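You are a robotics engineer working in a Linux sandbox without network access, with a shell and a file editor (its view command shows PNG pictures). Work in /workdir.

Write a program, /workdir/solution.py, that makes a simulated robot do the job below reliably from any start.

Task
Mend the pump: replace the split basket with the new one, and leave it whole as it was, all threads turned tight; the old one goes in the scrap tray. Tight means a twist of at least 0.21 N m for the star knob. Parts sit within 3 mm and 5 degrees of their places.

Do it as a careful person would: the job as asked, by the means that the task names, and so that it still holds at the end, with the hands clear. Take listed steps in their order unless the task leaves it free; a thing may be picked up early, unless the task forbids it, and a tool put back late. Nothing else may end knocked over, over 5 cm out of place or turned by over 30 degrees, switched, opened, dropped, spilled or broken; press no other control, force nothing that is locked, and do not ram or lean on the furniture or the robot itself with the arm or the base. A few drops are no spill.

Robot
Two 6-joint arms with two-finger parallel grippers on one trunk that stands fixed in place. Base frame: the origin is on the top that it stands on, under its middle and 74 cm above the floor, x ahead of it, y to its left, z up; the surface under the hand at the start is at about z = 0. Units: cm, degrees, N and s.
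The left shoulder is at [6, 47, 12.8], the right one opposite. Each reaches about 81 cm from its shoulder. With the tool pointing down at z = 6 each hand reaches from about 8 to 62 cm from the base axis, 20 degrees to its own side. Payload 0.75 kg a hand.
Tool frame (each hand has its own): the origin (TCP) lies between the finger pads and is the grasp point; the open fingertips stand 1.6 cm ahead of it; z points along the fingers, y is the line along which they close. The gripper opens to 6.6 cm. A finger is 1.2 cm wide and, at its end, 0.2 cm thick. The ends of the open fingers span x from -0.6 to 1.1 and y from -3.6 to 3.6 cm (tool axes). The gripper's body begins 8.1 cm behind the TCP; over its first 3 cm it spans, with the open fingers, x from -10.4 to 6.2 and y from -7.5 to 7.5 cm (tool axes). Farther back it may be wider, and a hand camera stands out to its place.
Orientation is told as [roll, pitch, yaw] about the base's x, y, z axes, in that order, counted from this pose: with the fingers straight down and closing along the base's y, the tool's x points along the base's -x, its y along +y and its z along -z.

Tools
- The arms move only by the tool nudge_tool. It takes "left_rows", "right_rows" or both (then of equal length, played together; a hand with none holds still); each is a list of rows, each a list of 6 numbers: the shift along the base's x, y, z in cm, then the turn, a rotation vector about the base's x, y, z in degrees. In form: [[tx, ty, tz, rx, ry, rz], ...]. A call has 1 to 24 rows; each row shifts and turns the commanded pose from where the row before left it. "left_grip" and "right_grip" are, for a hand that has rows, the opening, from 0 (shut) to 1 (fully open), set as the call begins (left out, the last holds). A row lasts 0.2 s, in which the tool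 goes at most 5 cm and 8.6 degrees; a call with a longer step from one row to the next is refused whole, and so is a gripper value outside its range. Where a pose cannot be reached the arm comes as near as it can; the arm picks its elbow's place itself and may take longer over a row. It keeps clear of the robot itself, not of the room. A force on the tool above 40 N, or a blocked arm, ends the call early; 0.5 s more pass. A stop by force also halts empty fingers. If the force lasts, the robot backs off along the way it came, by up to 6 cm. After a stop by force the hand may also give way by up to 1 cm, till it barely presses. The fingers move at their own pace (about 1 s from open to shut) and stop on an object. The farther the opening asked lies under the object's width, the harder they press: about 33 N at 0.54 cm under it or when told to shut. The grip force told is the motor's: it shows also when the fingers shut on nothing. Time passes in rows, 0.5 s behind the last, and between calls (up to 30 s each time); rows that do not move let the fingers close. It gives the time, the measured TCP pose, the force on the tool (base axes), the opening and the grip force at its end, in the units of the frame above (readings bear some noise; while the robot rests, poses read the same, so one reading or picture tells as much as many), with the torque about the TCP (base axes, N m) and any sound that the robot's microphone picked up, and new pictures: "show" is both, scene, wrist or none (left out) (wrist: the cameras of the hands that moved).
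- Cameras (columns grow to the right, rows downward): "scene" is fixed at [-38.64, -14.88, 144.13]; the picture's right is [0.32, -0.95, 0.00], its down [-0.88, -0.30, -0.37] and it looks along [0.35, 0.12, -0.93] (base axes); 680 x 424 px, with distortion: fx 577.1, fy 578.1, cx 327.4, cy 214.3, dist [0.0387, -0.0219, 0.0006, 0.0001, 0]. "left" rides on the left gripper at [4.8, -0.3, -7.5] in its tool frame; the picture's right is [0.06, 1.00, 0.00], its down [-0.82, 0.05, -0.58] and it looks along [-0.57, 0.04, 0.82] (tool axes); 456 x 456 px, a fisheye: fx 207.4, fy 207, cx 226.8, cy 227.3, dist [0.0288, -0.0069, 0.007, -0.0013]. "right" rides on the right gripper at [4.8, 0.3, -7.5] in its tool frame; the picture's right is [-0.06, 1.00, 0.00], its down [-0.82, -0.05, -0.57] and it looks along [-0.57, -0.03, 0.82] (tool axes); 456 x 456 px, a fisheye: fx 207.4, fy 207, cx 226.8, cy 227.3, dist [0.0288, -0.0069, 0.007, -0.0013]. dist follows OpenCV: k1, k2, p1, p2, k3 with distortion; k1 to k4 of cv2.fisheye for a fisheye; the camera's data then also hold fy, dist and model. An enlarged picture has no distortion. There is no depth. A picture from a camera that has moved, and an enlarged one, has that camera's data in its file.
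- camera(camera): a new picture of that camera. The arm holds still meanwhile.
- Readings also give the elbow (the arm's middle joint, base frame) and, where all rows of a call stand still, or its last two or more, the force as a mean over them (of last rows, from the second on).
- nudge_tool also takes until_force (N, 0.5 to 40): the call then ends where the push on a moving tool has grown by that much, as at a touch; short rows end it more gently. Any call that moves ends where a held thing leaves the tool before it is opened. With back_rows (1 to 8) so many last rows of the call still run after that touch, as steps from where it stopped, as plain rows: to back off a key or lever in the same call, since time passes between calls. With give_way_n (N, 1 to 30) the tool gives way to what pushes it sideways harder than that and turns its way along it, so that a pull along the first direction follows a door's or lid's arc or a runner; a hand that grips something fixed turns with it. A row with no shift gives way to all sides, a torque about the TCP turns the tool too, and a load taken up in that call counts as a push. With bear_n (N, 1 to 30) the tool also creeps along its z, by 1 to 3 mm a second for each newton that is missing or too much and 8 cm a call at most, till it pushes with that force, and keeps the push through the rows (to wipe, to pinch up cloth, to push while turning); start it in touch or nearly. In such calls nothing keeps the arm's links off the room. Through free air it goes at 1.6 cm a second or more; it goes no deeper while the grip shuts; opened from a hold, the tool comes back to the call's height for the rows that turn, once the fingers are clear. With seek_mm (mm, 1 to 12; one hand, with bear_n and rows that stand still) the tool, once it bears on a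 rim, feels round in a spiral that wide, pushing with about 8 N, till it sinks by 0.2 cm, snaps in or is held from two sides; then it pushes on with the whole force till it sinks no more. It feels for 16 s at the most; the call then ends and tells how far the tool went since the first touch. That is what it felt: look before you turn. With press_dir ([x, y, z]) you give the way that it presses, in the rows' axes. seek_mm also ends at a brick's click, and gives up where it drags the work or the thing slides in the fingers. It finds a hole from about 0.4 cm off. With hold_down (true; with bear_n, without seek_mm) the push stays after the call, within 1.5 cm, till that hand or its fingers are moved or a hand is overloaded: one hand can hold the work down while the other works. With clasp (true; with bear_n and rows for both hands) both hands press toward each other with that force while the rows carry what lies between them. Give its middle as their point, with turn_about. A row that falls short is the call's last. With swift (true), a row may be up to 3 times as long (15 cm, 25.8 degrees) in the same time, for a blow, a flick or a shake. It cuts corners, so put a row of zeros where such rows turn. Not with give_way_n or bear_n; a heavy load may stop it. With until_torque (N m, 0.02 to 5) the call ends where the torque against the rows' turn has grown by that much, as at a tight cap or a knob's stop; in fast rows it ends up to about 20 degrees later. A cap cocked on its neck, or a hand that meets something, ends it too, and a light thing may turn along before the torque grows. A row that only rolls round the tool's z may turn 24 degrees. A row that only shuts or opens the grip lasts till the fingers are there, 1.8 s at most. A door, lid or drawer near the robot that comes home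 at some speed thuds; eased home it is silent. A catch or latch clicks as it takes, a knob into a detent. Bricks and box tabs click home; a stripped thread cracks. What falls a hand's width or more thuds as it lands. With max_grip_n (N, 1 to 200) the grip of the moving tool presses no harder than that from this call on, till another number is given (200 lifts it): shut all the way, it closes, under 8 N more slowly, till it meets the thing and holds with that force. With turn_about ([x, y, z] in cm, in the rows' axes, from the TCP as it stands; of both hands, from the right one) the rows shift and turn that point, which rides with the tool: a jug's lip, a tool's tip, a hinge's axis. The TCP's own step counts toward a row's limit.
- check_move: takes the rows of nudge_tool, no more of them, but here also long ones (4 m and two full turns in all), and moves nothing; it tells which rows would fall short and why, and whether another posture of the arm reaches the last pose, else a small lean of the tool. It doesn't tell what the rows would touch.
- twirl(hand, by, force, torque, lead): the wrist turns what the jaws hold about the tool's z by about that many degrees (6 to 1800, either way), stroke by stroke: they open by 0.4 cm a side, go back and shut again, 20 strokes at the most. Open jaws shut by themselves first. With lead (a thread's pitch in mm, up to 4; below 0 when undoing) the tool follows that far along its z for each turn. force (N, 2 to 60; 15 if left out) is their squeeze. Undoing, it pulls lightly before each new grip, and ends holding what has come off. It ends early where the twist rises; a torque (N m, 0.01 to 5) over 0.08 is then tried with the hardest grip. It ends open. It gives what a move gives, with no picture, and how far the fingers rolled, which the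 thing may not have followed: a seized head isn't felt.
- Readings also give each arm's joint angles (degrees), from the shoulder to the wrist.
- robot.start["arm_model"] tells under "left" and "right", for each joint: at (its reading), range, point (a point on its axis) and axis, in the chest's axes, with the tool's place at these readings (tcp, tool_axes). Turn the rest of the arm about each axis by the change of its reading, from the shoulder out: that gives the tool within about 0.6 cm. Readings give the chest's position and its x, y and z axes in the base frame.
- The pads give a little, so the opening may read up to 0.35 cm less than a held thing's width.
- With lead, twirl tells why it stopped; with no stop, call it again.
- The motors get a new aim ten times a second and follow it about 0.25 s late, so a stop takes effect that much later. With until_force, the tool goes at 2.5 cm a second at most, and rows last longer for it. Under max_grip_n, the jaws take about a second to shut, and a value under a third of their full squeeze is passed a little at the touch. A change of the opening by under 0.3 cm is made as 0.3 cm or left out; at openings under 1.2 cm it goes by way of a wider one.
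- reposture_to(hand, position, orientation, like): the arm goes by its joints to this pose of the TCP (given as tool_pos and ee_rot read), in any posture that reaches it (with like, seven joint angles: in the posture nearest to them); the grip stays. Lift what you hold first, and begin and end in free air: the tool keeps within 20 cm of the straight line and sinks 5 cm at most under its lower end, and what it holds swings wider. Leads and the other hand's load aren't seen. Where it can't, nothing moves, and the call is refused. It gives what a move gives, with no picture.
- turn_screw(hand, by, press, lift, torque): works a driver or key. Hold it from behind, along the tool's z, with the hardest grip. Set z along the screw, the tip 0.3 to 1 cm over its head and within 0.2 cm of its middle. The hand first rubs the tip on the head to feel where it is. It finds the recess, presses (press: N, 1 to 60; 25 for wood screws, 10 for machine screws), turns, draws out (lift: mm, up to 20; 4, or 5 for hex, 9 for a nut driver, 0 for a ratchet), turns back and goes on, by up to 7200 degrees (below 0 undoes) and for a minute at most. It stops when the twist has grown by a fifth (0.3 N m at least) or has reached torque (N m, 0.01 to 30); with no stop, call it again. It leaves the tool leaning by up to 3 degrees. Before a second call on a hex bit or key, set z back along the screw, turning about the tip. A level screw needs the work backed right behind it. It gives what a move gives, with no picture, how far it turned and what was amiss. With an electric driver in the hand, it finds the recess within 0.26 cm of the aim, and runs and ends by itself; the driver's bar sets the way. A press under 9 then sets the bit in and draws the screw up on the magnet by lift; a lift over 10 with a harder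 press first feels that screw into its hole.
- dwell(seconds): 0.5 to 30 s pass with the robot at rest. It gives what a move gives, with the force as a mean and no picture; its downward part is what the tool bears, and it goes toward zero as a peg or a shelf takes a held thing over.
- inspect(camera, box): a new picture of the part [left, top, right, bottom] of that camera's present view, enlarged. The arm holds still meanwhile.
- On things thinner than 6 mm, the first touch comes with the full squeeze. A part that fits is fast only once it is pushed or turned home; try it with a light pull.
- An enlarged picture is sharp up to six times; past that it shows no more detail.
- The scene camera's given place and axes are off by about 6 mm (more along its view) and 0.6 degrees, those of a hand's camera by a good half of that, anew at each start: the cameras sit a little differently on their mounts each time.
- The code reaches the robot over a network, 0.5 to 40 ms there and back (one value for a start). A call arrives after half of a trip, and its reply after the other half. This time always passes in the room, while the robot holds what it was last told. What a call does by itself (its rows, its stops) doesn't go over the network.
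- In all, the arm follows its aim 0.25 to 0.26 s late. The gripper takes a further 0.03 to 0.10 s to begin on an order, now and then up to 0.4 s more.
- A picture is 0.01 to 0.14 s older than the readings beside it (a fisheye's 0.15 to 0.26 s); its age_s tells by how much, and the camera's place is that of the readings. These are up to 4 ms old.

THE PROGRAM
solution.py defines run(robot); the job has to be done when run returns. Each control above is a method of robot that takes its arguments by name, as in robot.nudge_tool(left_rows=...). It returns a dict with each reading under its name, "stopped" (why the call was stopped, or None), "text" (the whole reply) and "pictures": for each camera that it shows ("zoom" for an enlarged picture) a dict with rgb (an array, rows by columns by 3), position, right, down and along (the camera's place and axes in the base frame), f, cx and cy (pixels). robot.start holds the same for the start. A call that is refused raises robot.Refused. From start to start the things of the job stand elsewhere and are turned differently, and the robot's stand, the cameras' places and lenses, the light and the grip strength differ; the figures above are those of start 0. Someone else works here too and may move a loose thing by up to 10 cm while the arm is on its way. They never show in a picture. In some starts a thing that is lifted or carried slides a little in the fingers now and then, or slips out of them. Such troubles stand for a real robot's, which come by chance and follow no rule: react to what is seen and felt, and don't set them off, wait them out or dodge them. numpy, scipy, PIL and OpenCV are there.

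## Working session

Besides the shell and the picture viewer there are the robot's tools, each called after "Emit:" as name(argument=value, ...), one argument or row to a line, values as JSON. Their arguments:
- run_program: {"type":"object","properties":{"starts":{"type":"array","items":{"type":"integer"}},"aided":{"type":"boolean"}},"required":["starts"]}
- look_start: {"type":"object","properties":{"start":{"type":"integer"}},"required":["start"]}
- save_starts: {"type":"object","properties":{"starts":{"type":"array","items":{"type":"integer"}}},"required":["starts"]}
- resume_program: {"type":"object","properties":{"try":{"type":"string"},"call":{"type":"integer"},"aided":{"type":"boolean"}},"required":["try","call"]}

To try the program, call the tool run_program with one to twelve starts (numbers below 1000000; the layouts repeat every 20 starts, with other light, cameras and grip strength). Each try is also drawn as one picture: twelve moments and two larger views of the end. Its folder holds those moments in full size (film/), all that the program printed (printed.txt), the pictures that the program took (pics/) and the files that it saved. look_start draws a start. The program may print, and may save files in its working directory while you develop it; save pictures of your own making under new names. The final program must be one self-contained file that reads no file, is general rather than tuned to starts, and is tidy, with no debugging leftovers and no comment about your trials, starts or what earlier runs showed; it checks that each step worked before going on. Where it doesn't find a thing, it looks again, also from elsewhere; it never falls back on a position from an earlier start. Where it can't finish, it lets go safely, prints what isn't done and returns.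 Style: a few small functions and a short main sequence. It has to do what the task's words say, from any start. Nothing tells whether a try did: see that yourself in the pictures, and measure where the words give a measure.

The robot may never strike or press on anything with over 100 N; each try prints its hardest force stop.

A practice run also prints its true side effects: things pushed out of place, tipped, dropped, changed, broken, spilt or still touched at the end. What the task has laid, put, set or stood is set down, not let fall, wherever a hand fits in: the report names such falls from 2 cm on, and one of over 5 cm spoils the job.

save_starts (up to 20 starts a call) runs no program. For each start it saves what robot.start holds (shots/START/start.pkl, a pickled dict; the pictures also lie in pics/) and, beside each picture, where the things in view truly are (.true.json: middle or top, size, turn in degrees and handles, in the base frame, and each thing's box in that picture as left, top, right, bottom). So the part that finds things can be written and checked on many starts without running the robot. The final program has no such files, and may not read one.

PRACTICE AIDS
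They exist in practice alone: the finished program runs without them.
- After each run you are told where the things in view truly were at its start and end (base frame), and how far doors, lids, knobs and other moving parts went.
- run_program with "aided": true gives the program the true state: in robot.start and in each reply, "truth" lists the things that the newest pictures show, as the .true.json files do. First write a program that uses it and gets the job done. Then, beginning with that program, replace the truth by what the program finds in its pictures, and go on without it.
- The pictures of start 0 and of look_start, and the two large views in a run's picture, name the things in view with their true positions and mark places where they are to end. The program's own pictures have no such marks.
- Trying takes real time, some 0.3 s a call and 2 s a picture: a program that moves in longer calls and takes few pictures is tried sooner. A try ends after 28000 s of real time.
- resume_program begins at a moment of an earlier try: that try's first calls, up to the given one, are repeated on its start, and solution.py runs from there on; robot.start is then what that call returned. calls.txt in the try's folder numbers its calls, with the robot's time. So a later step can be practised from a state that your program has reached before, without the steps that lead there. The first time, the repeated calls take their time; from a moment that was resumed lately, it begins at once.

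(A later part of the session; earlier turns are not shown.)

```bash
cd /workdir; cat src/c_vision.py src/d_hand.py
```

```text
# ---------------------------------------------------------------- pictures

CELL = 0.4
GRID = np.stack(np.meshgrid(np.arange(-20, 66, CELL), np.arange(-58, 58, CELL), indexing="ij"), -1)


class View:
    def __init__(self, picture):
        self.rgb = cv2.GaussianBlur(picture["rgb"].astype(np.float32) / 255, (0, 0), 0.7)
        self.f, self.c = np.array([picture["f"], picture["fy"]]), np.array([picture["cx"], picture["cy"]])
        self.k = [*picture["dist"][::-1], 1]

    def project(self, points):
        """Fisheye pixels of points given in the camera's axes."""
        x, y, z = np.moveaxis(points, -1, 0)
        r = np.hypot(x, y) + 1e-9
        t = np.arctan2(r, z)
        g = np.minimum(t, 1.5) * np.polyval(self.k, np.minimum(t, 1.5) ** 2) / r
        return np.stack([x * g, y * g], -1) * self.f + self.c

    def inside(self, uv):
        framed = ((uv > 2) & (uv < np.array(self.rgb.shape[1::-1]) - 3)).all(-1)
        return framed & (norm(uv - self.c, axis=-1) < 1.08 * self.f[0])

    def sample(self, uv):
        uv = uv.astype(np.float32)
        return cv2.remap(self.rgb, uv[..., 0], uv[..., 1], cv2.INTER_LINEAR, borderMode=cv2.BORDER_REPLICATE)


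def cast(things, rays):
    """Distance and shade of what rays from the camera meet first; things are (solids, pose)."""
    far, shade = np.full(len(rays), 1e6), np.full(len(rays), TABLE)
    for solids, T in things:
        eye, local = inv(T)[:3, 3], rays @ T[:3, :3]
        for solid in solids:
            t = solid.hit(eye, local)
            shade[t < far] = solid.shade
            far = np.minimum(far, t)
    return far, shade


def edges(view, solids, T, others, spacing):
    """Visible outline points of a thing: their places on it, pixels, normals and contrasts."""
    rows = []
    for solid in solids:
        if solid.sharp and solid.shade != HIDDEN:
            X, along = solid.outline(inv(T)[:3, 3], spacing)
            rows.append(np.c_[X, along, X - solid.points.mean(0), np.full(len(X), solid.shade)])
    rows = np.concatenate(rows)
    rows = rows[view.inside(view.project(apply(T, rows[:, :3])))]
    X, along, out, own = np.split(rows, [3, 6, 9], axis=1)
    P = apply(T, X)
    pixel = np.cross(P, along @ T[:3, :3].T)
    outward = np.sign((pixel * (out @ T[:3, :3].T)).sum(1))
    pixel *= (outward * norm(P, axis=1) / (norm(pixel, axis=1) + 1e-12) / view.f[0])[:, None]
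    far, shade = cast([(solids, T), *others], np.concatenate([P + pixel * k for k in (-0.05, -2, 0.3, 2.5)]))
    far, shade = far.reshape(4, -1), shade.reshape(4, -1)
    weights, uv = CONTRAST[shade[2], shade[0]], view.project(P)
    normal = view.project(P + pixel) - uv
    ok = ((shade[0] == own[:, 0]) & (shade[0] == shade[1]) & (shade[2] == shade[3])
          & (far[0] > 0.93) & (far[2] > 0.99) & weights.any(1))
    return X[ok], uv[ok], normal[ok] / norm(normal[ok], axis=1)[:, None], weights[ok]


def search(view, uv, normal, weights, reach):
    """Where along each normal the expected contrast lies, and how strong it is."""
    s = np.arange(-reach - 1, reach + 1.01, 0.5)
    value = (view.sample(uv[:, None] + normal[:, None] * s[:, None]) * weights[:, None]).sum(2)
    rise = value[:, 2:] - value[:, :-2]
    before, here, after, s = rise[:, :-2], rise[:, 1:-1], rise[:, 2:], s[2:-2]
    score = np.sqrt(np.maximum(here, 0)) * np.exp(-0.5 * (s / reach) ** 2) * (here >= before) * (here > after)
    best = np.arange(len(uv)), score.argmax(1)
    a, b, c, found = before[best], here[best], after[best], score[best] > 0
    return s[best[1]] + 0.25 * (a - c) / np.minimum(a - 2 * b + c, -1e-9) * found, b * found


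def fit(view, solids, guess, spread, others, reaches, spacing, start=None):
    """Pose of a thing in the camera's axes by its outlines, its covariance, and the share that matched."""
    prior = inv(spread if np.ndim(spread) == 2 else np.diag(np.square(spread, dtype=float)))
    T = guess if start is None else start
    for reach in reaches:
        X, uv, normal, weights = edges(view, solids, T, others, spacing)
        if len(X) < 25:
            return guess, inv(prior), 0.0
        shift, strength = search(view, uv, normal, weights, reach)
        target, clear = uv + normal * shift[:, None], np.clip((strength - 0.008) / 0.03, 0, 1)

        def miss(e):
            return ((view.project(apply(T @ twist(e), X)) - target) * normal).sum(1)

        J = slopes(miss, 6)
        for k in range(1, 7):
            r = miss(np.zeros(6))
            w = 0.25 * clear / (1 + (r / max(0.7, reach * 0.6 ** k)) ** 2) ** 2
            cov = inv(J.T @ (J * w[:, None]) + prior)
            T = T @ twist(-cov @ (J.T @ (w * r) + prior @ gap(guess, T)))
    INFO.update(uv=view.project(apply(T, X)), good=(clear > 0.3) & (abs(r) < 1))  # dev
    return T, cov, np.mean((clear > 0.3) & (abs(r) < 1))


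def from_above(hand, view, height):
    """The picture laid out on GRID at a height, and which cells it shows."""
    P = apply(inv(hand.camera()), np.dstack([GRID, np.full(GRID.shape[:2], height)]))
    uv = view.project(P)
    seen = view.inside(uv)
    seen[seen] = cast(hand.blinds(), P[seen])[0] > 1
    return view.sample(uv), seen


def spots(hand, view, shade, height, radii, count):
    """Places where a disc or ring of that shade stands out most from what is round it."""
    rgb, seen = from_above(hand, view, height)
    value, seen = rgb @ COLOURS.get(shade, np.ones(3) / 3) * seen, seen.astype(float)
    n = int(1.7 * radii[1] / CELL) + 1
    r = np.hypot(*np.mgrid[-n:n + 1, -n:n + 1]) * CELL

    def mean(inner, outer):
        kernel = ((r >= inner) & (r <= outer)).astype(float)
        return cv2.filter2D(value, -1, kernel) / np.maximum(cv2.filter2D(seen, -1, kernel), 0.3 * kernel.sum())

    around = mean(1.25 * radii[1], 1.7 * radii[1])
    if radii[0]:
        around = np.maximum(around, mean(0.4 * radii[0], 0.85 * radii[0]))
    eye = hand.camera()[:3, 3]
    score = (mean(*radii) - around) * seen * (norm(GRID - eye[:2], axis=2) < 1.6 * eye[2])
    places = []
    while len(places) < count and score.max() > 0.02:
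        places.append(GRID[np.unravel_index(score.argmax(), score.shape)])
        score[norm(GRID - places[-1], axis=2) < 2 * radii[1]] = 0
    return places


def bare_table(hand, view):
    """For each cell of GRID, how far the plain surface round it reaches."""
    rgb, seen = from_above(hand, view, 0)
    light = np.log(cv2.GaussianBlur(rgb.mean(2), (0, 0), 1) + 0.05)
    plain = seen & (np.hypot(*np.gradient(light)) < 0.03)
    return cv2.distanceTransform(np.pad(plain, 1).astype(np.uint8), cv2.DIST_L2, 5)[1:-1, 1:-1] * CELL


# ---------------------------------------------------------------- arms

JOINTS = [0, 1, 3, 4, 5, 6]
PLAY = np.array([0.25, 0.55, 0.35, 0.07, 0.05, 0.27])   # how far each joint trails its aim
SMALL = np.array([0.03, 0.04, 0.05, 0.08, 0.06, 0.15])  # joint moves not worth making
OPEN, WRIST, REACH = 6.6, (0, 0, -20), 58.5
TRAVEL = 24.5  # height of the tool at which any load clears the pump
TOUCH = 10     # upward force that is more than the joints' friction


class Hand:
    """An arm with its camera.

    error is what a Kalman filter has learnt from pictures: six joint offsets, six numbers for the
    camera's seat, and the pump's x, y and yaw.
    """

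    def __init__(self, robot, side):
        self.robot, self.side, self.outward = robot, side, 1 if side == "left" else -1
        model, chest = robot.start["arm_model"][side], np.array(robot.start["chest position"])
        self.q0, self.points = np.array(model["at"])[JOINTS], np.array(model["point"])[JOINTS] + chest
        self.axes = np.array([axis / norm(axis) for axis in np.array(model["axis"])[JOINTS]])
        self.T0 = pose(model["tcp"] + chest, turn(turn_of(np.array(model["tool_axes"]).T)))
        self.shoulder = np.array([6, 47 * self.outward, 12.8])
        self.error = np.zeros(15)
        self.cov = np.diag(np.square([0.1, 1, 1, 3, 3, 4, 0.3, 0.3, 0.4, 0.35, 0.35, 0.35, 0, 0, 0]))
        self.slack, self.aim = np.zeros(6), DOWN
        self.load, self.grip, self.makeshift = None, None, False
        self.bare = np.zeros(GRID.shape[:2])
        self.read(robot.start)
        camera = robot.start["pictures"][side]
        axes = np.array([camera["right"], camera["down"], camera["along"]]).T
        self.seat = inv(self.told) @ pose(camera["position"], turn(turn_of(axes)))

    def forward(self, q):
        """The tool's pose at these joint angles, and its Jacobian."""
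        T, axes, points = np.eye(4), [], []
        for point, axis, R in zip(self.points, self.axes, turn(self.axes * (q - self.q0)[:, None])):
            points.append(apply(T, point))
            axes.append(T[:3, :3] @ axis)
            T = T @ pose(point - R @ point, R)
        T = T @ self.T0
        return T, np.c_[np.radians(np.cross(axes, T[:3, 3] - points)), axes].T

    def inverse(self, T, q):
        for _ in range(40):
            now, J = self.forward(q)
            e = step(now, T)
            if abs(e).max() < 1e-3:
                break
            dq = np.linalg.solve(J.T @ J + 1e-5 * np.eye(6), J.T @ e)
            q = q + dq * min(1, 15 / abs(dq).max())
        return wrap(q)

    def read(self, reply):
        side = self.side
        axes = Rotation.from_euler("xyz", reply[side + "_ee_rot"], degrees=True).as_matrix() @ DOWN
        self.told = pose(reply[side + "_tool_pos"], axes)
        self.q = self.inverse(self.told, np.array(reply[side + "_joint angles"])[JOINTS])
        self.width, self.moment = reply[side + "_width"], reply[side + "_moment"][2]
        self.push = reply[side + "_contact_force"][2]

    def tool(self, change=0.0):
        return self.forward(self.q + (self.error + change)[:6])[0]

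    def mount(self, change=0.0):
        return self.seat @ twist((self.error + change)[6:12])

    def camera(self, change=0.0):
        return self.tool(change) @ self.mount(change)

    def pump(self, change=0.0):
        x, y, yaw = (self.error + change)[12:]
        return level(x, y, 0, yaw)

    def blinds(self, but=None):
        """What hides part of the camera's view, in its axes."""
        held = [] if self.load in (None, but) else [(hidden(self.load.solids), inv(self.mount()) @ self.grip)]
        return [(hidden(fingers(self.width)), inv(self.mount())), *held]

    def stretch(self, T):
        return norm(apply(T, WRIST) - self.shoulder)

    def within_reach(self, T):
        inward = self.shoulder[:2] - T[:2, 3]
        while self.stretch(T) > REACH and norm(self.shoulder[:2] - T[:2, 3]) > 10:
            T = level(*0.3 * inward / norm(inward)) @ T
        return T

    def aloft(self, T):
        """The pose above T at the travelling height, with the fingers straight down if they reach."""
        T = raised(T, max(0, TRAVEL - T[2, 3]))
        straight = pointing(T[:3, 3], yaw_of(T))
        return straight if self.stretch(straight) < REACH else self.within_reach(T)

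    def bearing(self, T):
        x, y, _ = T[:3, 3] - self.shoulder
        return np.degrees(np.arctan2(y, x))

    def wrist(self, T):
        """How far the last joint is from its middle at that pose, anticlockwise as seen from above."""
        return wrap(yaw_of(T) - self.bearing(T @ pose(WRIST)))

    def joints(self, T):
        return self.inverse(T, self.q + self.error[:6]) - self.error[:6]

    def rows(self, start, goal, stride):
        """Rows along a straight line that turn the tool the way its joints can."""
        a, b = self.forward(start)[0][:3, 3], self.forward(goal)[0][:3, 3]
        rows = np.full((1, 6), np.inf)
        n = int(norm(b - a) / stride)
        while norm(rows[:, 3:], axis=1).max() > 2.3 * stride:
            n += 1 + n // 4
            way = [pose(a + (b - a) * t, self.forward(start + (goal - start) * t)[0][:3, :3])
                   for t in np.linspace(0, 1, n + 1)]
            rows = np.array([step(A, B) for A, B in zip(way, way[1:])])
        return rows

    def can_pass(self, poses):
        joints = [self.q, *map(self.joints, poses)]
        rows = np.concatenate([self.rows(a, b, 25) for a, b in zip(joints, joints[1:])])
        return "every row is in reach" in self.robot.check_move(**{self.side + "_rows": rows.tolist()})

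    def nudge(self, rows, opening=None, **options):
        options[self.side + "_rows"] = np.array(rows, float).tolist()
        if opening is not None:
            options[self.side + "_grip"] = float(np.clip(opening / OPEN, 0, 1))
        reply = self.robot.nudge_tool(**options)
        self.read(reply)
        for row in rows:
            self.aim = turn(row[3:]) @ self.aim
        if reply["stopped"]:
            self.aim, self.slack = self.told[:3, :3], np.zeros(6)
        if self.load and self.width < 0.4 * self.load.width:
            part, self.load = self.load, None
            raise Failed(f"the {part.name} slipped out of the fingers")
        return reply

    def roll(self, by, stride=23, **options):
        """Turn the last joint alone, anticlockwise as seen from above."""
        n = int(abs(by) / stride) + 1
        return self.nudge([np.r_[0, 0, 0, -self.aim[:, 2] * by / n]] * n, **options)

    def move(self, T, **options):
        """Go straight to T, first taking up the play of the joints that turn round."""
        start, goal = self.q, self.joints(T)
        way = np.where(abs(goal - start) > SMALL, np.sign(goal - start), self.slack)
        extra = 0.9 * (way - self.slack) * PLAY
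        rows = self.rows(start + extra, goal + extra, 3)
        rows[0] += step(self.forward(start)[0], self.forward(start + extra)[0])
        for k in range(0, len(rows), 24):
            stopped = self.nudge(rows[k:k + 24], **options)["stopped"]
            if stopped:
                raise Failed(f"the {self.side} hand was stopped: {stopped}")
        rest = np.clip(self.slack + (goal + extra - self.q) / PLAY, -1, 1)
        self.slack = np.where(abs(self.q - start) > 1.5 * PLAY, way, rest)

    def travel(self, T, **options):
        """Go to T, by way of the travelling height unless T is straight above or below."""
        e = step(self.tool(), T)
        for P in (self.aloft(self.tool()), self.aloft(T), T) if norm(e[:2]) > 2 or norm(e[3:]) > 35 else (T,):
            if norm(step(self.tool(), P)) > 0.5 or P is T:
                self.move(P, **options)

    def settle(self, T, within=0.1):
        """Close in on T by the readings."""
        for tries in range(9):
            e = step(self.tool(), T)
            if norm(e[:2]) < within and abs(e[2]) < 0.1 + 1.5 * within and norm(e[3:]) < 8 * within:
                break
            if tries > 1 and e[2] < -0.5 and self.push > TOUCH or tries > 3 and norm(e[:3]) > 1:
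                raise Failed(f"the {self.side} hand is held up")
            self.move(T)

    def shift(self, up):
        """Move up by that much, and tell how far the hand really went."""
        before = self.tool()
        self.move(raised(before, up))
        return self.tool()[2, 3] - before[2, 3]

    def sink(self, T):
        """Lower the load to T or till something bears it, and tell how far above T it is then."""
        above = [np.inf, np.inf, np.inf, self.tool()[2, 3] - T[2, 3]]
        while 0 < above[-1] < above[-4] - 0.15 and self.push < TOUCH:
            self.move(raised(T, max(above[-1] - 0.4, -0.2)))
            above.append(self.tool()[2, 3] - T[2, 3])
        if above[-1] > 0:
            self.shift(0.2)
        return above[-1]

    def picture(self):
        return View(self.nudge([STILL], show="wrist")["pictures"][self.side])

    def sight(self, view, solids, seen_as, others, reaches, spacing, least, start=None):
        """Correct error by a thing whose pose in the camera's axes is seen_as(change of error)."""
        guess = seen_as(0.0)
        J = slopes(lambda e: gap(guess, seen_as(e)), len(self.error))
        spread = J @ self.cov @ J.T + 1e-6 * np.eye(6)
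        T, cov, share = fit(view, solids, guess, spread, others, reaches, spacing, start)
        if share < least:
            return False
        gain = self.cov @ J.T @ inv(spread)
        self.error = self.error + gain @ gap(guess, T)
        self.cov = self.cov - gain @ (spread - cov) @ gain.T
        return True
```

```bash
cd /workdir; cat src/e_bench.py
```

```text
# ---------------------------------------------------------------- what is where

LOOKOUTS = [(20, 24, 33, 0), (6, 24, 30, 0), (24, 12, 28, 0), (28, 26, 33, -110), (16, 26, 33, 70), (4, 26, 33, -170)]
MATCH, FOLLOW = 0.65, 0.45  # share of its outline that shows a thing: one that is sought, one that is followed
NEAR, WIDE = (8, 5, 3, 2), (20, 20, 14, 10, 6, 3, 2)  # pixels within which it is sought, round by round


@dataclass(eq=False)
class Part:
    name: str
    solids: list
    mark: tuple               # shade, height and radii of the patch that it is spotted by
    period: int               # it may be gripped and fitted turned by any multiple of this
    hold: float = 0           # height above its foot at which it is gripped
    width: float = 0          # its width there
    entry: tuple = ()         # heights above its seat at which it is lined up
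    seat: np.ndarray = None   # its pose on the pump
    fitted: bool = False
    tilts: tuple = (0,)       # tilts at which it can rest on the table
    place: np.ndarray = None  # where it last stood on the table, or the room kept for it there


class Bench:
    def __init__(self, robot):
        self.hands = [Hand(robot, side) for side in ("left", "right")]
        self.knobs = [Part(f"{side} star knob", KNOB, (RED, 2.9, (0, 1.6)), 60, 3.8, 2.8, (4.7, 1.6), level(0, y, 13.3), True, (0, 73, 90, 180))
                      for side, y in (("left", STUD_Y), ("right", -STUD_Y))]
        self.lid = Part("lid", LID, (BLUE, 1.5, (0, 5.8)), 360, 5.35, 1.3, (4.7, 2.35), level(0, 0, 11.8), True)
        self.old, self.new = [Part(name, basket(shade), (shade, 5, (3.7, 4.5)), 15, 7.2, 1.6, (10.5, 6.8, 1.5), level(0, 0, 6.7), fitted)
                              for name, shade, fitted in (("split basket", TAN, True), ("new basket", WHITE, False))]
        self.tray = Part("scrap tray", TRAY, (GREEN, 1.5, (0, 7)), 360)
        self.parts = [*self.knobs, self.lid, self.old, self.new, self.tray]

    def pump(self, but=None):
        outside = [part for part in (self.lid, *self.knobs) if part.fitted and part is not but]
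        return PUMP + [solid for part in outside for solid in shifted(part.solids, part.seat)]

    def room(self, hand, points, but):
        """How far the points are from the nearest known thing."""
        loose = [(part.solids, part.place) for part in self.parts if part.place is not None and part is not but]
        things = [(self.pump(but), hand.pump()), (ROBOT, np.eye(4)), *loose]
        return np.min([solid.distance(apply(inv(T), points)) for solids, T in things for solid in solids], axis=0)

    def use(self, hand):
        """Get the other hand out of this one's way."""
        for other in self.hands:
            if other is not hand:
                rest(other)
        return hand

    def nearest(self, part):
        """The hands, the one nearer to the part first."""
        return sorted(self.hands, key=lambda hand: norm(where(hand, part)[:2, 3] - hand.shoulder[:2]))


def where(hand, part):
    return hand.pump() @ part.seat if part.fitted else part.place


def station(hand, x, y, z, yaw):
    """A tool pose on the hand's own side."""
    return pointing((x, y * hand.outward, z), yaw * hand.outward)


def rest(hand):
    T = station(hand, 24, 38, 32, 0)
    if norm(step(hand.tool(), T)[:3]) > 3:
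        hand.travel(T)


def views(hand):
    """Pictures from one lookout after another."""
    for lookout in LOOKOUTS:
        hand.travel(station(hand, *lookout), opening=None if hand.load else OPEN)
        yield hand.picture()


def measure(bench, hand, view, part, guess, spread, reaches=(12, *NEAR), about=None):
    """A part's pose near a guess, and the share of its outline that was found.

    spread is how far it may have shifted and turned, in the base's axes or those of the pose about.
    """
    about = pose(guess[:3, 3]) if about is None else about
    J = slopes(lambda e: gap(guess, about @ twist(e) @ inv(about) @ guess), 6) * spread
    eye, others = inv(hand.camera()), hand.blinds(but=part)
    if part not in (bench.old, bench.new):  # these show inside the pot, which the model takes as solid
        others.append((bench.pump(but=part), eye @ hand.pump()))
    T, _, share = fit(view, part.solids, eye @ guess, J @ J.T, others, reaches, 0.1 if part in bench.knobs else 0.2)
    return inv(eye) @ T, share


def see_pump(bench, hand, view, reaches, start=None):
    hand.cov += np.diag(np.square([0.1] * 6 + [0] * 6 + [0.05, 0.05, 0.2]))
    return hand.sight(view, bench.pump(), lambda e: inv(hand.camera(e)) @ hand.pump(e), hand.blinds(), reaches, 0.3, FOLLOW if reaches is NEAR else MATCH - 0.05, start)


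def see_load(bench, hand, view):
    """Correct the grip by how the load sits in the fingers."""
    T, share = measure(bench, hand, view, hand.load, hand.tool() @ hand.grip, (0.3, 0.1, 0.3, 1, 4, 1.5), about=hand.tool())
    if share > FOLLOW:
        hand.grip = inv(hand.tool()) @ T
    return share > FOLLOW


def look_at_pump(bench, hand):
    view = hand.picture()
    if not (see_pump(bench, hand, view, NEAR) or see_pump(bench, hand, view, WIDE)):
        find_pump(bench, hand, [hand.error[12:] + (x, y, 0) for x, y in product(range(-10, 11, 4), repeat=2)])
        raise Failed("the pump was not where it had been")
    return view


def find_pump(bench, hand, places=()):
    """Roughly: at one of those places, or by a pair of red spots as far apart as its knobs."""
    for view in views(hand):
        pairs = permutations(spots(hand, view, RED, 16.8, (0, 1.6), 4), 2)
        spotted = [(*(a + b) / 2, np.degrees(np.arctan2(b[0] - a[0], a[1] - b[1])))
                   for a, b in pairs if abs(norm(a - b) - 2 * STUD_Y) < 6]
        for x, y, yaw in (*spotted, *places):
            guess = inv(hand.camera()) @ level(x, y, 0, yaw)
            T, _, share = fit(view, bench.pump(), guess, (2, 2, 2, 5, 5, 5), hand.blinds(), WIDE, 0.5)
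            if share > MATCH + 0.05:
                hand.error[12:] = x, y, yaw
                hand.cov[12:, 12:] += np.diag([100, 100, 900])
                if see_pump(bench, hand, view, NEAR, T):
                    return
    raise Failed(f"the {hand.side} hand cannot find the pump")


def calibrate(bench, hand):
    """Learn the hand's errors from the pump, seen from several sides, and from its own fingers."""
    find_pump(bench, hand)
    over = hand.within_reach(hand.pump() @ station(hand, 0, STUD_Y, TRAVEL, 0))
    hand.travel(hand.tool() @ twist(0.4 * gap(hand.tool(), over)))
    see_pump(bench, hand, hand.picture(), WIDE)
    pictures = []
    for yaw in (0, 50, -70, 25, -35, -110):
        hand.travel(hand.within_reach(hand.pump() @ station(hand, 0, STUD_Y, TRAVEL, yaw)))
        view = hand.picture()
        if see_pump(bench, hand, view, WIDE):
            pictures.append(view.rgb)
        if len(pictures) >= 3:
            view.rgb = np.max(pictures, axis=0)  # only the fingers are dark in all of them
            if hand.sight(view, fingers(hand.width), lambda e: inv(hand.mount(e)), [], WIDE[2:], 0.1, 0.75):
                return
    raise Failed(f"the {hand.side} hand cannot be calibrated")


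def resting(part, tilt):
    """The part's pose on the table at that tilt, with its mark over the origin."""
    R = turn([tilt, 0, 0])
    lowest = min((solid.points @ R[2]).min() for solid in part.solids)
    return pose((0, -R[1, 2] * part.mark[1], -lowest), R)


def guesses(bench, hand, view, part, floors):
    """Poses in which a part may rest, at those heights, on patches of its colour."""
    shade, height, radii = part.mark
    others = [where(hand, knob)[:2, 3] for knob in bench.knobs if part in bench.knobs and knob is not part]
    last = 0 if part.place is None else yaw_of(part.place)
    for floor, tilt in product(floors, part.tilts):
        T, span = raised(resting(part, tilt), floor), 360 if tilt % 180 else min(part.period, 180)
        yaws = [last + yaw for yaw in range(-180, 180, 10 if part is bench.lid else 30) if wrap(yaw, span) == yaw]
        for spot in spots(hand, view, shade, apply(T, (0, 0, height))[2], radii, 3):
            if all(norm(spot - other) > 3.3 for other in others):
                yield from (level(*spot, 0, yaw) @ T for yaw in yaws)


def locate(bench, hand, view, part, candidates, reaches=(12, *NEAR), askew=False):
    """Note the part's place if the picture shows it near one of the candidate poses."""
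    spread = (*((2, 2, 1.5, 12, 12) if askew else (1, 1, 0.4, 1, 1)), 0.1 if part.period == 15 else 12)
    found = [(guess, *measure(bench, hand, view, part, guess, spread, reaches)) for guess in candidates]
    guess, T, share = max(found, key=lambda f: f[2], default=(None, None, 0))
    if share > MATCH:
        part.place = T if askew else pose(T[:3, 3], spun(guess, step(guess, T)[5])[:3, :3])
        part.fitted = False
    return share > MATCH


def find(bench, hands, part, missed_in=None):
    """Look for a part from one place after another; one that has gone missing may lie askew or on the pump."""
    for hand in hands:
        for view in chain([missed_in] if missed_in else [], views(bench.use(hand))):
            reaches = WIDE if view is missed_in else (12, *NEAR)
            if locate(bench, hand, view, part, guesses(bench, hand, view, part, [0]), reaches):
                return
            if missed_in and locate(bench, hand, view, part, guesses(bench, hand, view, part, [1, 13]), WIDE, True):
                return
    raise Failed(f"the {part.name} is not to be found")


def bare_maps(hand):
    """The hand's map of the bare table, filled in from one lookout after another."""
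    if hand.load:
        yield hand.bare
    for seen, view in enumerate(views(hand)):
        hand.bare = np.maximum(hand.bare, bare_table(hand, view))
        if seen:
            yield hand.bare


def free_place(bench, hand, part):
    """A pose on the bare table, clear of all else, at which the hand can leave a part as upright as may be."""
    grip = hand.grip if hand.load else proper_grip(hand, part)
    T = max((resting(part, tilt) for tilt in part.tilts), key=lambda T: min(apply(T @ inv(grip), PALM)[:, 2].min(), 0.8))
    radius = max(norm(apply(T, solid.points)[:, :2], axis=1).max() for solid in part.solids)
    off = norm(GRID - station(hand, 16, 21, 0, 0)[:2, 3], axis=2)
    near = off < 24
    cells = GRID[near]
    room = bench.room(hand, np.c_[cells, np.ones(len(cells))], part)
    for bare in bare_maps(hand):
        spare = np.minimum(bare[near], room - 2) - radius
        score = np.where(spare > 1, np.minimum(spare, 7) - 0.15 * off[near], -np.inf)
        while np.isfinite(score.max()):
            cell = cells[score.argmax()]
            with suppress(Failed):
                return handy(bench, hand, part, level(*cell) @ T, grip, 30, parking=True)
            score[norm(cells - cell, axis=1) < 4] = -np.inf
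    raise Failed(f"there is no room for the {part.name}")
```

```bash
cd /workdir; cat src/f_job.py; cat src/z_dev.py
```

```text
# ---------------------------------------------------------------- handling

PITCH, THREAD = 0.1, 0.6  # a knob's rise for each turn, and from its seat to the start of the thread
TIGHT = 0.3               # twist given to a knob beyond what it takes to spin it


def grip_at(part, tilt, yaw, lean):
    """The pose of a part resting at that tilt, in the axes of a tool that takes it with that yaw and lean."""
    T = resting(part, tilt)
    middle = apply(T, (0, 0, {0: part.hold, 180: 0.8}.get(tilt, 2.96)))  # a fallen knob's stem or head
    return inv(pointing(middle, yaw, lean) @ pose((0, 0, -0.7 if tilt else 0))) @ T


def proper_grip(hand, part):
    """The grip for fitting a part; for a basket the tool leans as far as it must to reach over the pot."""
    for lean in range(0, 40, 5):
        grip = grip_at(part, 0, 0, -lean)
        over = level(*(hand.pump() @ part.seat)[:2, 3], TRAVEL - part.hold)
        if part.period > 15 or hand.stretch(spun(over, hand.bearing(over)) @ inv(grip)) < REACH - 0.5:
            break
    return grip


def effort(bench, hand, part, tool, wrist=0, margin=0.5):
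    """How ill a tool pose suits the hand; infinite where it does not fit."""
    q, points = hand.joints(tool), apply(tool, GRIPPER)
    if not (abs(q[3]) < 110 and 15 < q[4] < 122 and abs(q[5]) < 145):
        return np.inf
    cost = 20 * norm(hand.aloft(tool)[:2, 3] - tool[:2, 3]) + abs(hand.wrist(tool) - wrist) / 10
    if tool[2, 3] > 12:
        return cost
    room = bench.room(hand, points, part).min()
    cells = np.clip((points[:, :2] - GRID[0, 0]) / CELL, 0, np.array(hand.bare.shape) - 1).astype(int)
    return cost + 20 * max(0, 3 - room) + 30 * np.mean(hand.bare[tuple(cells.T)] == 0) if room > margin else np.inf


def easiest(hand, part, options):
    """Of (effort, the part's pose, grip), the pose and grip of the best that the arm can get to."""
    for cost, T, grip in sorted(options, key=lambda option: option[0])[:10]:
        tool = T @ inv(grip)
        if cost < np.inf and hand.can_pass([hand.aloft(hand.tool()), hand.aloft(tool), tool]):
            return T, grip
    raise Failed(f"the {hand.side} hand cannot get at the {part.name}'s place")


def fallen(T):
    return tilt_of(T) > 45


def grips(bench, hand, part, place, makeshift=False):
    """Ways to take a part, as (effort, its pose, grip).

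    A fallen knob is taken with a lean, so that it can be turned up by a right angle.
    Makeshift grips only serve to move a part out of a tight spot.
    """
    tilt = min(part.tilts, key=lambda tilt: abs(tilt - tilt_of(place)))
    ways = [(-90, 37), (90, -52)] if tilt else []
    if makeshift:
        ways = product((-90, 90) if tilt else (0, 180), (-25, 0, 25))
    for grip in [grip_at(part, tilt, *way) for way in ways] or [proper_grip(hand, part)]:
        for yaw in range(0, 360, 360 if tilt % 180 else part.period):
            T = place @ level(0, 0, 0, yaw)
            yield effort(bench, hand, part, T @ inv(grip), -90 * (part.fitted and part in bench.knobs)), T, grip


def choose_grip(bench, hand, part):
    place = where(hand, part)
    try:
        hand.makeshift = fallen(place)
        return easiest(hand, part, grips(bench, hand, part, place))
    except Failed:
        hand.makeshift = True
        return easiest(hand, part, [] if part.fitted else grips(bench, hand, part, place, True))


def handy(bench, hand, part, place, grip, period, wrist=0, parking=False):
    """The part's place, turned by the multiple of period that suits the hand putting it there."""
    options = []
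    for T in (spun(place, yaw) for yaw in range(0, 360, period)):
        cost = effort(bench, hand, part, T @ inv(grip), wrist, 2 if parking else 0.5)
        if parking and cost < np.inf:
            cost += min(option[0] for option in grips(bench, hand, part, T))
        options.append((cost, T, grip))
    return easiest(hand, part, options)[0]


def approach(bench, hand, part):
    """Bring the open hand over a part, going after it if it has been moved; gives its pose and the grip."""
    for _ in range(6):
        T, grip = choose_grip(bench, hand, part)
        hand.travel(raised(T @ inv(grip), 4 if part.fitted else 6), opening=part.width + 2.4)
        if part.fitted:
            view = look_at_pump(bench, hand)
            T = spun(where(hand, part), yaw_of(T) - yaw_of(where(hand, part)))
            seen, share = measure(bench, hand, view, part, T, (0.5, 0.5, 0.3, 1, 1, 0.1 if part.period == 15 else 10))
            if share > FOLLOW and norm(gap(T, seen)[:3]) < 0.8:
                return spun(T, gap(T, seen)[5]), grip
        else:
            view = hand.picture()
            rocked = [T @ inv(resting(part, tilt_of(T))) @ resting(part, tilt) for tilt in part.tilts if tilt % 180]
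            if locate(bench, hand, view, part, rocked if 45 < tilt_of(T) < 135 else [T]):
                if norm(step(T, part.place)[:2]) < 1 and norm(step(T, part.place)[3:]) < 15:
                    return part.place, grip
                continue
        find(bench, [hand], part, view)
    raise Failed(f"the {part.name} does not stay in sight")


def close_on(hand, part, width):
    hand.nudge([STILL], opening=0)
    if abs(hand.width - width) > 0.6:
        raise Failed(f"the fingers did not close on the {part.name}")


def take(bench, hand, part):
    place, grip = approach(bench, hand, part)
    T = place @ inv(grip)
    hand.settle(raised(T, 2.2), 0.2)
    hand.settle(T)
    close_on(hand, part, 1.6 if tilt_of(place) > 135 else 3.1 if fallen(place) else part.width)
    if part.fitted and part in bench.knobs:
        unscrew(hand, part, T)
    hand.load, hand.grip = part, grip
    hand.shift(8 if part.period == 15 and part.fitted else 3)
    part.place, part.fitted = place, False
    hand.move(hand.aloft(hand.tool()))
    see_load(bench, hand, hand.picture())


def let_go(hand):
    part, hand.load = hand.load, None
    part.place = hand.tool() @ hand.grip
    hand.nudge([STILL], opening=part.width + 2.4)


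def stand(bench, hand, T):
    """Set the load down at T on the table or in the tray, and see that it stays there."""
    part = hand.load
    hand.travel(raised(T @ inv(hand.grip), 5))
    see_load(bench, hand, hand.picture())
    hand.settle(raised(T @ inv(hand.grip), 1.2), 0.3)
    if hand.sink(raised(T @ inv(hand.grip), -0.7)) > 1.5:
        raise Failed(f"something is in the way of the {part.name}")
    let_go(hand)
    hand.shift(5)
    view, part.place = hand.picture(), T
    if not locate(bench, hand, view, part, [T]):
        find(bench, [hand], part, view)
    if norm(step(T, part.place)[:2]) > 2 or fallen(part.place) > fallen(T):
        raise Failed(f"the {part.name} does not stay where it was put")


def scrap(bench, hand):
    """Stand the load in the middle of the tray, and see that the tray is still round it."""
    part, tray = hand.load, bench.tray

    def check_tray():
        view, before = hand.picture(), tray.place
        if not locate(bench, hand, view, tray, [before], (16, 12, *NEAR)):
            find(bench, [hand], tray)
        if norm(step(before, tray.place)[:2]) > 2:
            raise Failed("the scrap tray was not where it had been")

    T = handy(bench, hand, part, level(*tray.place[:2, 3], 0.4), hand.grip, 15)
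    hand.travel(raised(T @ inv(hand.grip), 5))
    check_tray()
    stand(bench, hand, T)
    check_tray()


def lower_into_seat(bench, hand):
    """Line the load up with its seat by the camera and lower it; a knob is felt onto its stud."""
    part, knob = hand.load, hand.load in bench.knobs
    seat = handy(bench, hand, part, hand.pump() @ part.seat, hand.grip, part.period, 100 * knob)
    part.seat = inv(hand.pump()) @ seat

    def tool(height):
        return hand.pump() @ raised(part.seat, height) @ inv(hand.grip)

    hand.travel(tool(part.entry[0]))
    for height in (*part.entry[1:], part.entry[-1]):
        if not see_load(bench, hand, look_at_pump(bench, hand)):
            raise Failed(f"the {part.name} cannot be made out in the fingers")
        hand.settle(tool(height))
    above = hand.sink(tool(THREAD * knob))
    if knob and above > 0.3:
        hand.nudge([STILL], bear_n=8, seek_mm=4)
        above = step(tool(THREAD), hand.tool())[2]
    if above > (0.3 if knob else 0.45) or norm(step(tool(0), hand.tool())[:2]) > 0.6:
        raise Failed(f"the {part.name} does not go into its seat")


def check_seat(bench, hand, part):
    view = look_at_pump(bench, hand)
    T, share = measure(bench, hand, view, part, where(hand, part), (0.3, 0.3, 0.5, 3, 3, 5))
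    if share < FOLLOW or norm(gap(where(hand, part), T)[:3]) > 0.3 or tilt_of(T) > 5:
        raise Failed(f"the {part.name} does not sit right")


def install(bench, hand):
    part = hand.load
    lower_into_seat(bench, hand)
    let_go(hand)
    part.fitted, part.place = True, None
    if part in bench.knobs:
        screw_on(hand, part)
    hand.shift(5)
    check_seat(bench, hand, part)


# ---------------------------------------------------------------- threads

def regrip(hand, knob, T):
    """Open, turn the hand back to T or as near to it as the knob's lobes allow, and grip again."""
    back = hand.wrist(T) - hand.wrist(hand.tool())
    odd = wrap(back, knob.period)
    hand.nudge([STILL], opening=knob.width + 1.8)
    hand.roll(back - odd)
    hand.settle(spun(T, -odd), 0.15)
    close_on(hand, knob, knob.width)


def unscrew(hand, knob, T):
    """Undo a gripped knob by half turns, till it follows a light pull."""
    for stroke in range(1, 20):
        hand.roll(180)
        if hand.shift(0.5) > 0.28:
            return
        hand.shift(-0.5)
        regrip(hand, knob, raised(T, stroke * PITCH / 2))
    raise Failed(f"the {knob.name} does not come off")


def wind_up(hand, idle):
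    """Turn on in small steps; True when the twist has come to TIGHT."""
    for _ in range(10):
        hand.roll(-4)
        if hand.moment > idle + TIGHT:
            return True
    return False


def screw_on(hand, knob):
    """Turn a knob that rests on its stud by half turns till it is tight, pressing at first."""
    T, idle = where(hand, knob) @ pointing((0, 0, knob.hold)), [0.1]
    for stroke in range(20):
        regrip(hand, knob, raised(T, max(0, THREAD - stroke * PITCH / 2)))
        if stroke < 3:
            hand.shift(-0.3)
        if not hand.roll(-180, 23 if stroke < 9 else 8, until_torque=0.15)["stopped"]:
            idle.append(hand.moment)
        elif wind_up(hand, np.median(idle)):
            knob.seat = spun(knob.seat, yaw_of(hand.tool()) - yaw_of(T))
            hand.nudge([STILL], opening=knob.width + 2.2)
            return
    raise Failed(f"the {knob.name} does not get tight")


# ---------------------------------------------------------------- the job

def transfer(bench, hand, part, put):
    """Take a part and put it somewhere, beginning again where something goes wrong."""
    bench.use(hand)
    for attempt in range(9):
        try:
            if not hand.load:
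                take(bench, hand, part)
            if not hand.makeshift:
                return put(bench, hand)
            stand(bench, hand, free_place(bench, hand, part))
        except Failed as trouble:
            print(f"Trouble: {trouble}.")
            hand.makeshift |= attempt % 3 == 2
            if not hand.load:
                hand.nudge([STILL], opening=part.width + 2.2)
            with suppress(Failed):
                hand.move(hand.aloft(hand.tool()))
    raise Failed(f"the {part.name} could not be moved")


def keep_room(bench, part):
    """Pick a part's place on the table, and tell which hand is to take it there."""
    for hand in bench.nearest(part):
        with suppress(Failed):
            part.place = free_place(bench, bench.use(hand), part)
            return hand
    raise Failed(f"there is no room for the {part.name}")


def park(bench, part):
    hand, place = keep_room(bench, part), part.place
    transfer(bench, hand, part, lambda bench, hand: stand(bench, hand, place))


def survey(bench):
    for hand in bench.hands:
        calibrate(bench, bench.use(hand))
    find(bench, bench.hands[::-1], bench.tray)
    find(bench, bench.hands, bench.new)
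    keep_room(bench, bench.lid)


def steps(bench):
    yield "find the things", lambda: survey(bench)
    for part in (*bench.knobs, bench.lid):
        yield f"take off the {part.name}", lambda part=part: park(bench, part)
    yield "scrap the split basket", lambda: transfer(bench, bench.nearest(bench.tray)[0], bench.old, scrap)
    for part in (bench.new, bench.lid, *bench.knobs):
        yield f"fit the {part.name}", lambda part=part: transfer(bench, bench.nearest(part)[0], part, install)


def run(robot):
    bench = Bench(robot)
    todo = list(steps(bench))
    try:
        while todo:
            todo[0][1]()
            todo.pop(0)
        print("The pump is mended.")
    except (Failed, robot.Refused) as trouble:
        print(f"Stopped: {trouble}. Not done: {', '.join(name for name, _ in todo)}.")
    for hand in bench.hands:
        with suppress(Failed, robot.Refused):
            if hand.load:
                stand(bench, hand, free_place(bench, hand, hand.load))
            rest(hand)


# ================================================================ DEV TAIL
import pickle, traceback, time, os
np.set_printoptions(precision=2, suppress=True, linewidth=200)
INFO = {}; CALLS = []; PICS = []; TEXT = []; D = dict(depth=0, base=0, t=0, truth=None, bench=None, seen={})
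def say(*a):
    TEXT.append('%4d %5.1f ' % (D['base'] + len(CALLS), D['t']) + '  ' * D['depth'] + ' '.join(map(str, a)))
class Spy:
    def __init__(s, robot): s._r = robot; s.start = robot.start; s.Refused = robot.Refused; D['truth'] = robot.start.get('truth')
    def __getattr__(s, n):
        f = getattr(s._r, n)
        def g(**kw):
            r = f(**kw); CALLS.append((n, kw, {k: v for k, v in r.items() if k != 'pictures'}))
            D['truth'] = r.get('truth') or D['truth']; D['t'] = r.get('time_s', D['t'])
            if r.get('stopped'): say('!! stopped', r['stopped'])
            if n == 'check_move' and 'every row is in reach' not in r: say('check:', r['text'][:170])
            odd = [l for l in r['text'].split('\n') if any(w in l.lower() for w in ('sound', 'heard', 'short', 'thud', 'click', 'crack'))]
            if odd and n != 'check_move': say('!!', ' | '.join(odd)[:200])
            return r
        return g
_vi = View.__init__
def _view_init(self, picture):
    _vi(self, picture); self.log = dict(pic=picture, fits=[], call=D['base'] + len(CALLS), truth=D['truth'], n=len(PICS)); PICS.append(self.log)
View.__init__ = _view_init
_pic = Hand.picture
def _picture(self):
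    v = _pic(self); v.log.update(state=snapshot(D['bench']), side=self.side); return v
Hand.picture = _picture
_fit = fit
def fit(view, solids, guess, spread, others, reaches, spacing, start=None):
    INFO.clear(); T, cov, share = _fit(view, solids, guess, spread, others, reaches, spacing, start)
    view.log['fits'].append(dict(INFO, share=share, T=T, guess=guess, n=len(solids))); INFO['share'] = share; INFO['pic'] = view.log['n']
    return T, cov, share
def snapshot(b):
    return dict(hands=[{k: (v.name if k == 'load' and v else v.copy() if hasattr(v, 'copy') and k != 'bare' else v) for k, v in vars(h).items() if k != 'robot'} for h in b.hands],
                parts=[{k: getattr(p, k) for k in ('seat', 'fitted', 'place')} for p in b.parts])
def revive(state, robot):
    init = Hand.__init__; Hand.__init__ = lambda *a: None; b = Bench(robot); Hand.__init__ = init
    for p, d in zip(b.parts, state['parts']): vars(p).update(d)
    for h, d in zip(b.hands, state['hands']):
        h.bare = np.ones(GRID.shape[:2]); h.makeshift = False; vars(h).update(d); h.robot = robot; h.load = next((p for p in b.parts if p.name == d['load']), None)
    return b
def short(x):
    if isinstance(x, Hand): return x.side
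    if isinstance(x, Part): return x.name
    if isinstance(x, np.ndarray) and x.shape == (4, 4): return '(%.2f %.2f %.2f y%.0f t%.1f)' % (*x[:3, 3], yaw_of(x), min(tilt_of(x), 180 - tilt_of(x)))
    if isinstance(x, (float, np.floating)): return '%.2f' % x
    if isinstance(x, tuple): return ' '.join(short(y) for y in x)
    return str(x) if isinstance(x, (int, bool, np.bool_)) else ''
def true_state():
    out = []
    for t in D['truth'] or []:
        if t['name'] in ('star knob', 'strainer lid', 'new basket', 'split basket', 'scrap tray', 'pool pump'):
            out.append((t['name'], t['centre'], t['foot_top_z'][0], t['yaw'], t['tilt']))
    new = [o for o in out if repr(o) not in D['seen']]; D['seen'] = {repr(o) for o in out} | {k for k in D['seen'] if not any(o[0] in k for o in out)}
    if new: say('   TRUE', '; '.join('%s %s foot %s yaw %s tilt %s' % o for o in new))
def traced(name, owner=None, nest=True):
    f = getattr(owner, name) if owner else globals()[name]
    def g(*a, **k):
        head = name + ' ' + ' '.join(filter(None, map(short, a)))
        if nest: say(head); D['depth'] += 1
        try: r = f(*a, **k)
        except Exception as e:
            say('FAILED', name, e); raise
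        finally: D['depth'] -= nest
        hand = next((x for x in a if isinstance(x, Hand)), None)
        if not nest and not (name == 'measure' and D.get('quiet')): say(name if name != 'measure' else head.split(' (')[0], '->', short(r), EXTRA.get(name, lambda *a: '')(hand, a, r))
        if name in ('let_go', 'take', 'stand', 'install', 'find', 'close_on', 'see_load', 'sink', 'approach'): true_state()
        return r
    setattr(owner, name, g) if owner else globals().__setitem__(name, g)
_locate = locate
def locate(bench, hand, view, part, candidates, *a):
    D['quiet'] = True; n = len(view.log['fits']); r = _locate(bench, hand, view, part, candidates, *a); D['quiet'] = False
    S = sorted([f['share'] for f in view.log['fits'][n:]])[::-1]
    say('locate', part.name, 'pic%d' % view.log['n'], len(S), np.array(S[:4]), r and '%s tilt %.0f' % (short(part.place), tilt_of(part.place))); return r
EXTRA = dict(see_pump=lambda h, a, r: 'q%.2f pic%d tool %s' % (INFO['share'], INFO['pic'], short(inv(h.pump()) @ h.tool())),
             measure=lambda h, a, r: 'pic%d d %s' % (INFO['pic'], gap(a[4], r[0])),
             see_load=lambda h, a, r: 'off %s' % gap(np.eye(4), h.grip @ inv(proper_grip(h, h.load))), easiest=lambda h, a, r: 'tool %s q %s' % (short(r[0] @ inv(r[1])), h.joints(r[0] @ inv(r[1])).round()),
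             close_on=lambda h, a, r: 'w %.2f %s' % (h.width, short(inv(h.pump()) @ h.tool())),
             roll=lambda h, a, r: 'by %.0f q6 %.0f M %.2f' % (a[1], h.q[5], h.moment),
             sink=lambda h, a, r: 'e %s F %s' % (step(a[1], h.tool()), CALLS[-1][2][h.side + '_contact_force']),
             settle=lambda h, a, r: 'e %s' % step(a[1], h.tool()),
             sight=lambda h, a, r: 'q%.2f err %s' % (INFO['share'], h.error))
for n in ('calibrate', 'find_pump', 'find', 'free_place', 'take', 'approach', 'stand', 'scrap', 'install', 'lower_into_seat', 'check_seat', 'unscrew', 'screw_on', 'transfer'): traced(n)
for n in ('let_go', 'measure', 'see_pump', 'see_load', 'easiest', 'close_on'): traced(n, nest=False)
for n in ('sink', 'roll', 'settle', 'shift'): traced(n, Hand, nest=False)
RESUME = None  #RESUME
STOP = None  #STOP
_steps, _run, _Bench = steps, run, Bench
def steps(bench):
    D['bench'] = bench
    for k, (name, action) in enumerate(_steps(bench)):
        def act(k=k, name=name, action=action):
            pickle.dump((D['base'] + len(CALLS), snapshot(bench)), open(f'ck{k}.pkl', 'wb')); say('=== STEP', k, name); action()
            if k == 0: say('fingers', ['%.2f' % f['share'] for p in PICS for f in p['fits'] if f['n'] == 5]); say('errors', *[h.error for h in bench.hands])
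        if (not RESUME or k >= RESUME[1]) and (STOP is None or k <= STOP): yield name, act
def run(robot):
    global Bench
    robot = Spy(robot); t0 = time.process_time()
    if RESUME:
        D['base'], state = pickle.load(open(f'/workdir/runs/{RESUME[0]}/ck{RESUME[1]}.pkl', 'rb')); b = revive(state, robot); Bench = lambda r: b
    try: _run(robot)
    except Exception: traceback.print_exc(); TEXT.append(traceback.format_exc())
    finally:
        print('t %.0f cpu %.0f calls %d pics %d' % (D['t'], time.process_time() - t0, len(CALLS), len(PICS)))
        open('log.txt', 'w').write('\n'.join(TEXT) + '\n'); pickle.dump(CALLS, open('calls.pkl', 'wb')); pickle.dump(PICS, open('pics.pkl', 'wb'))
```

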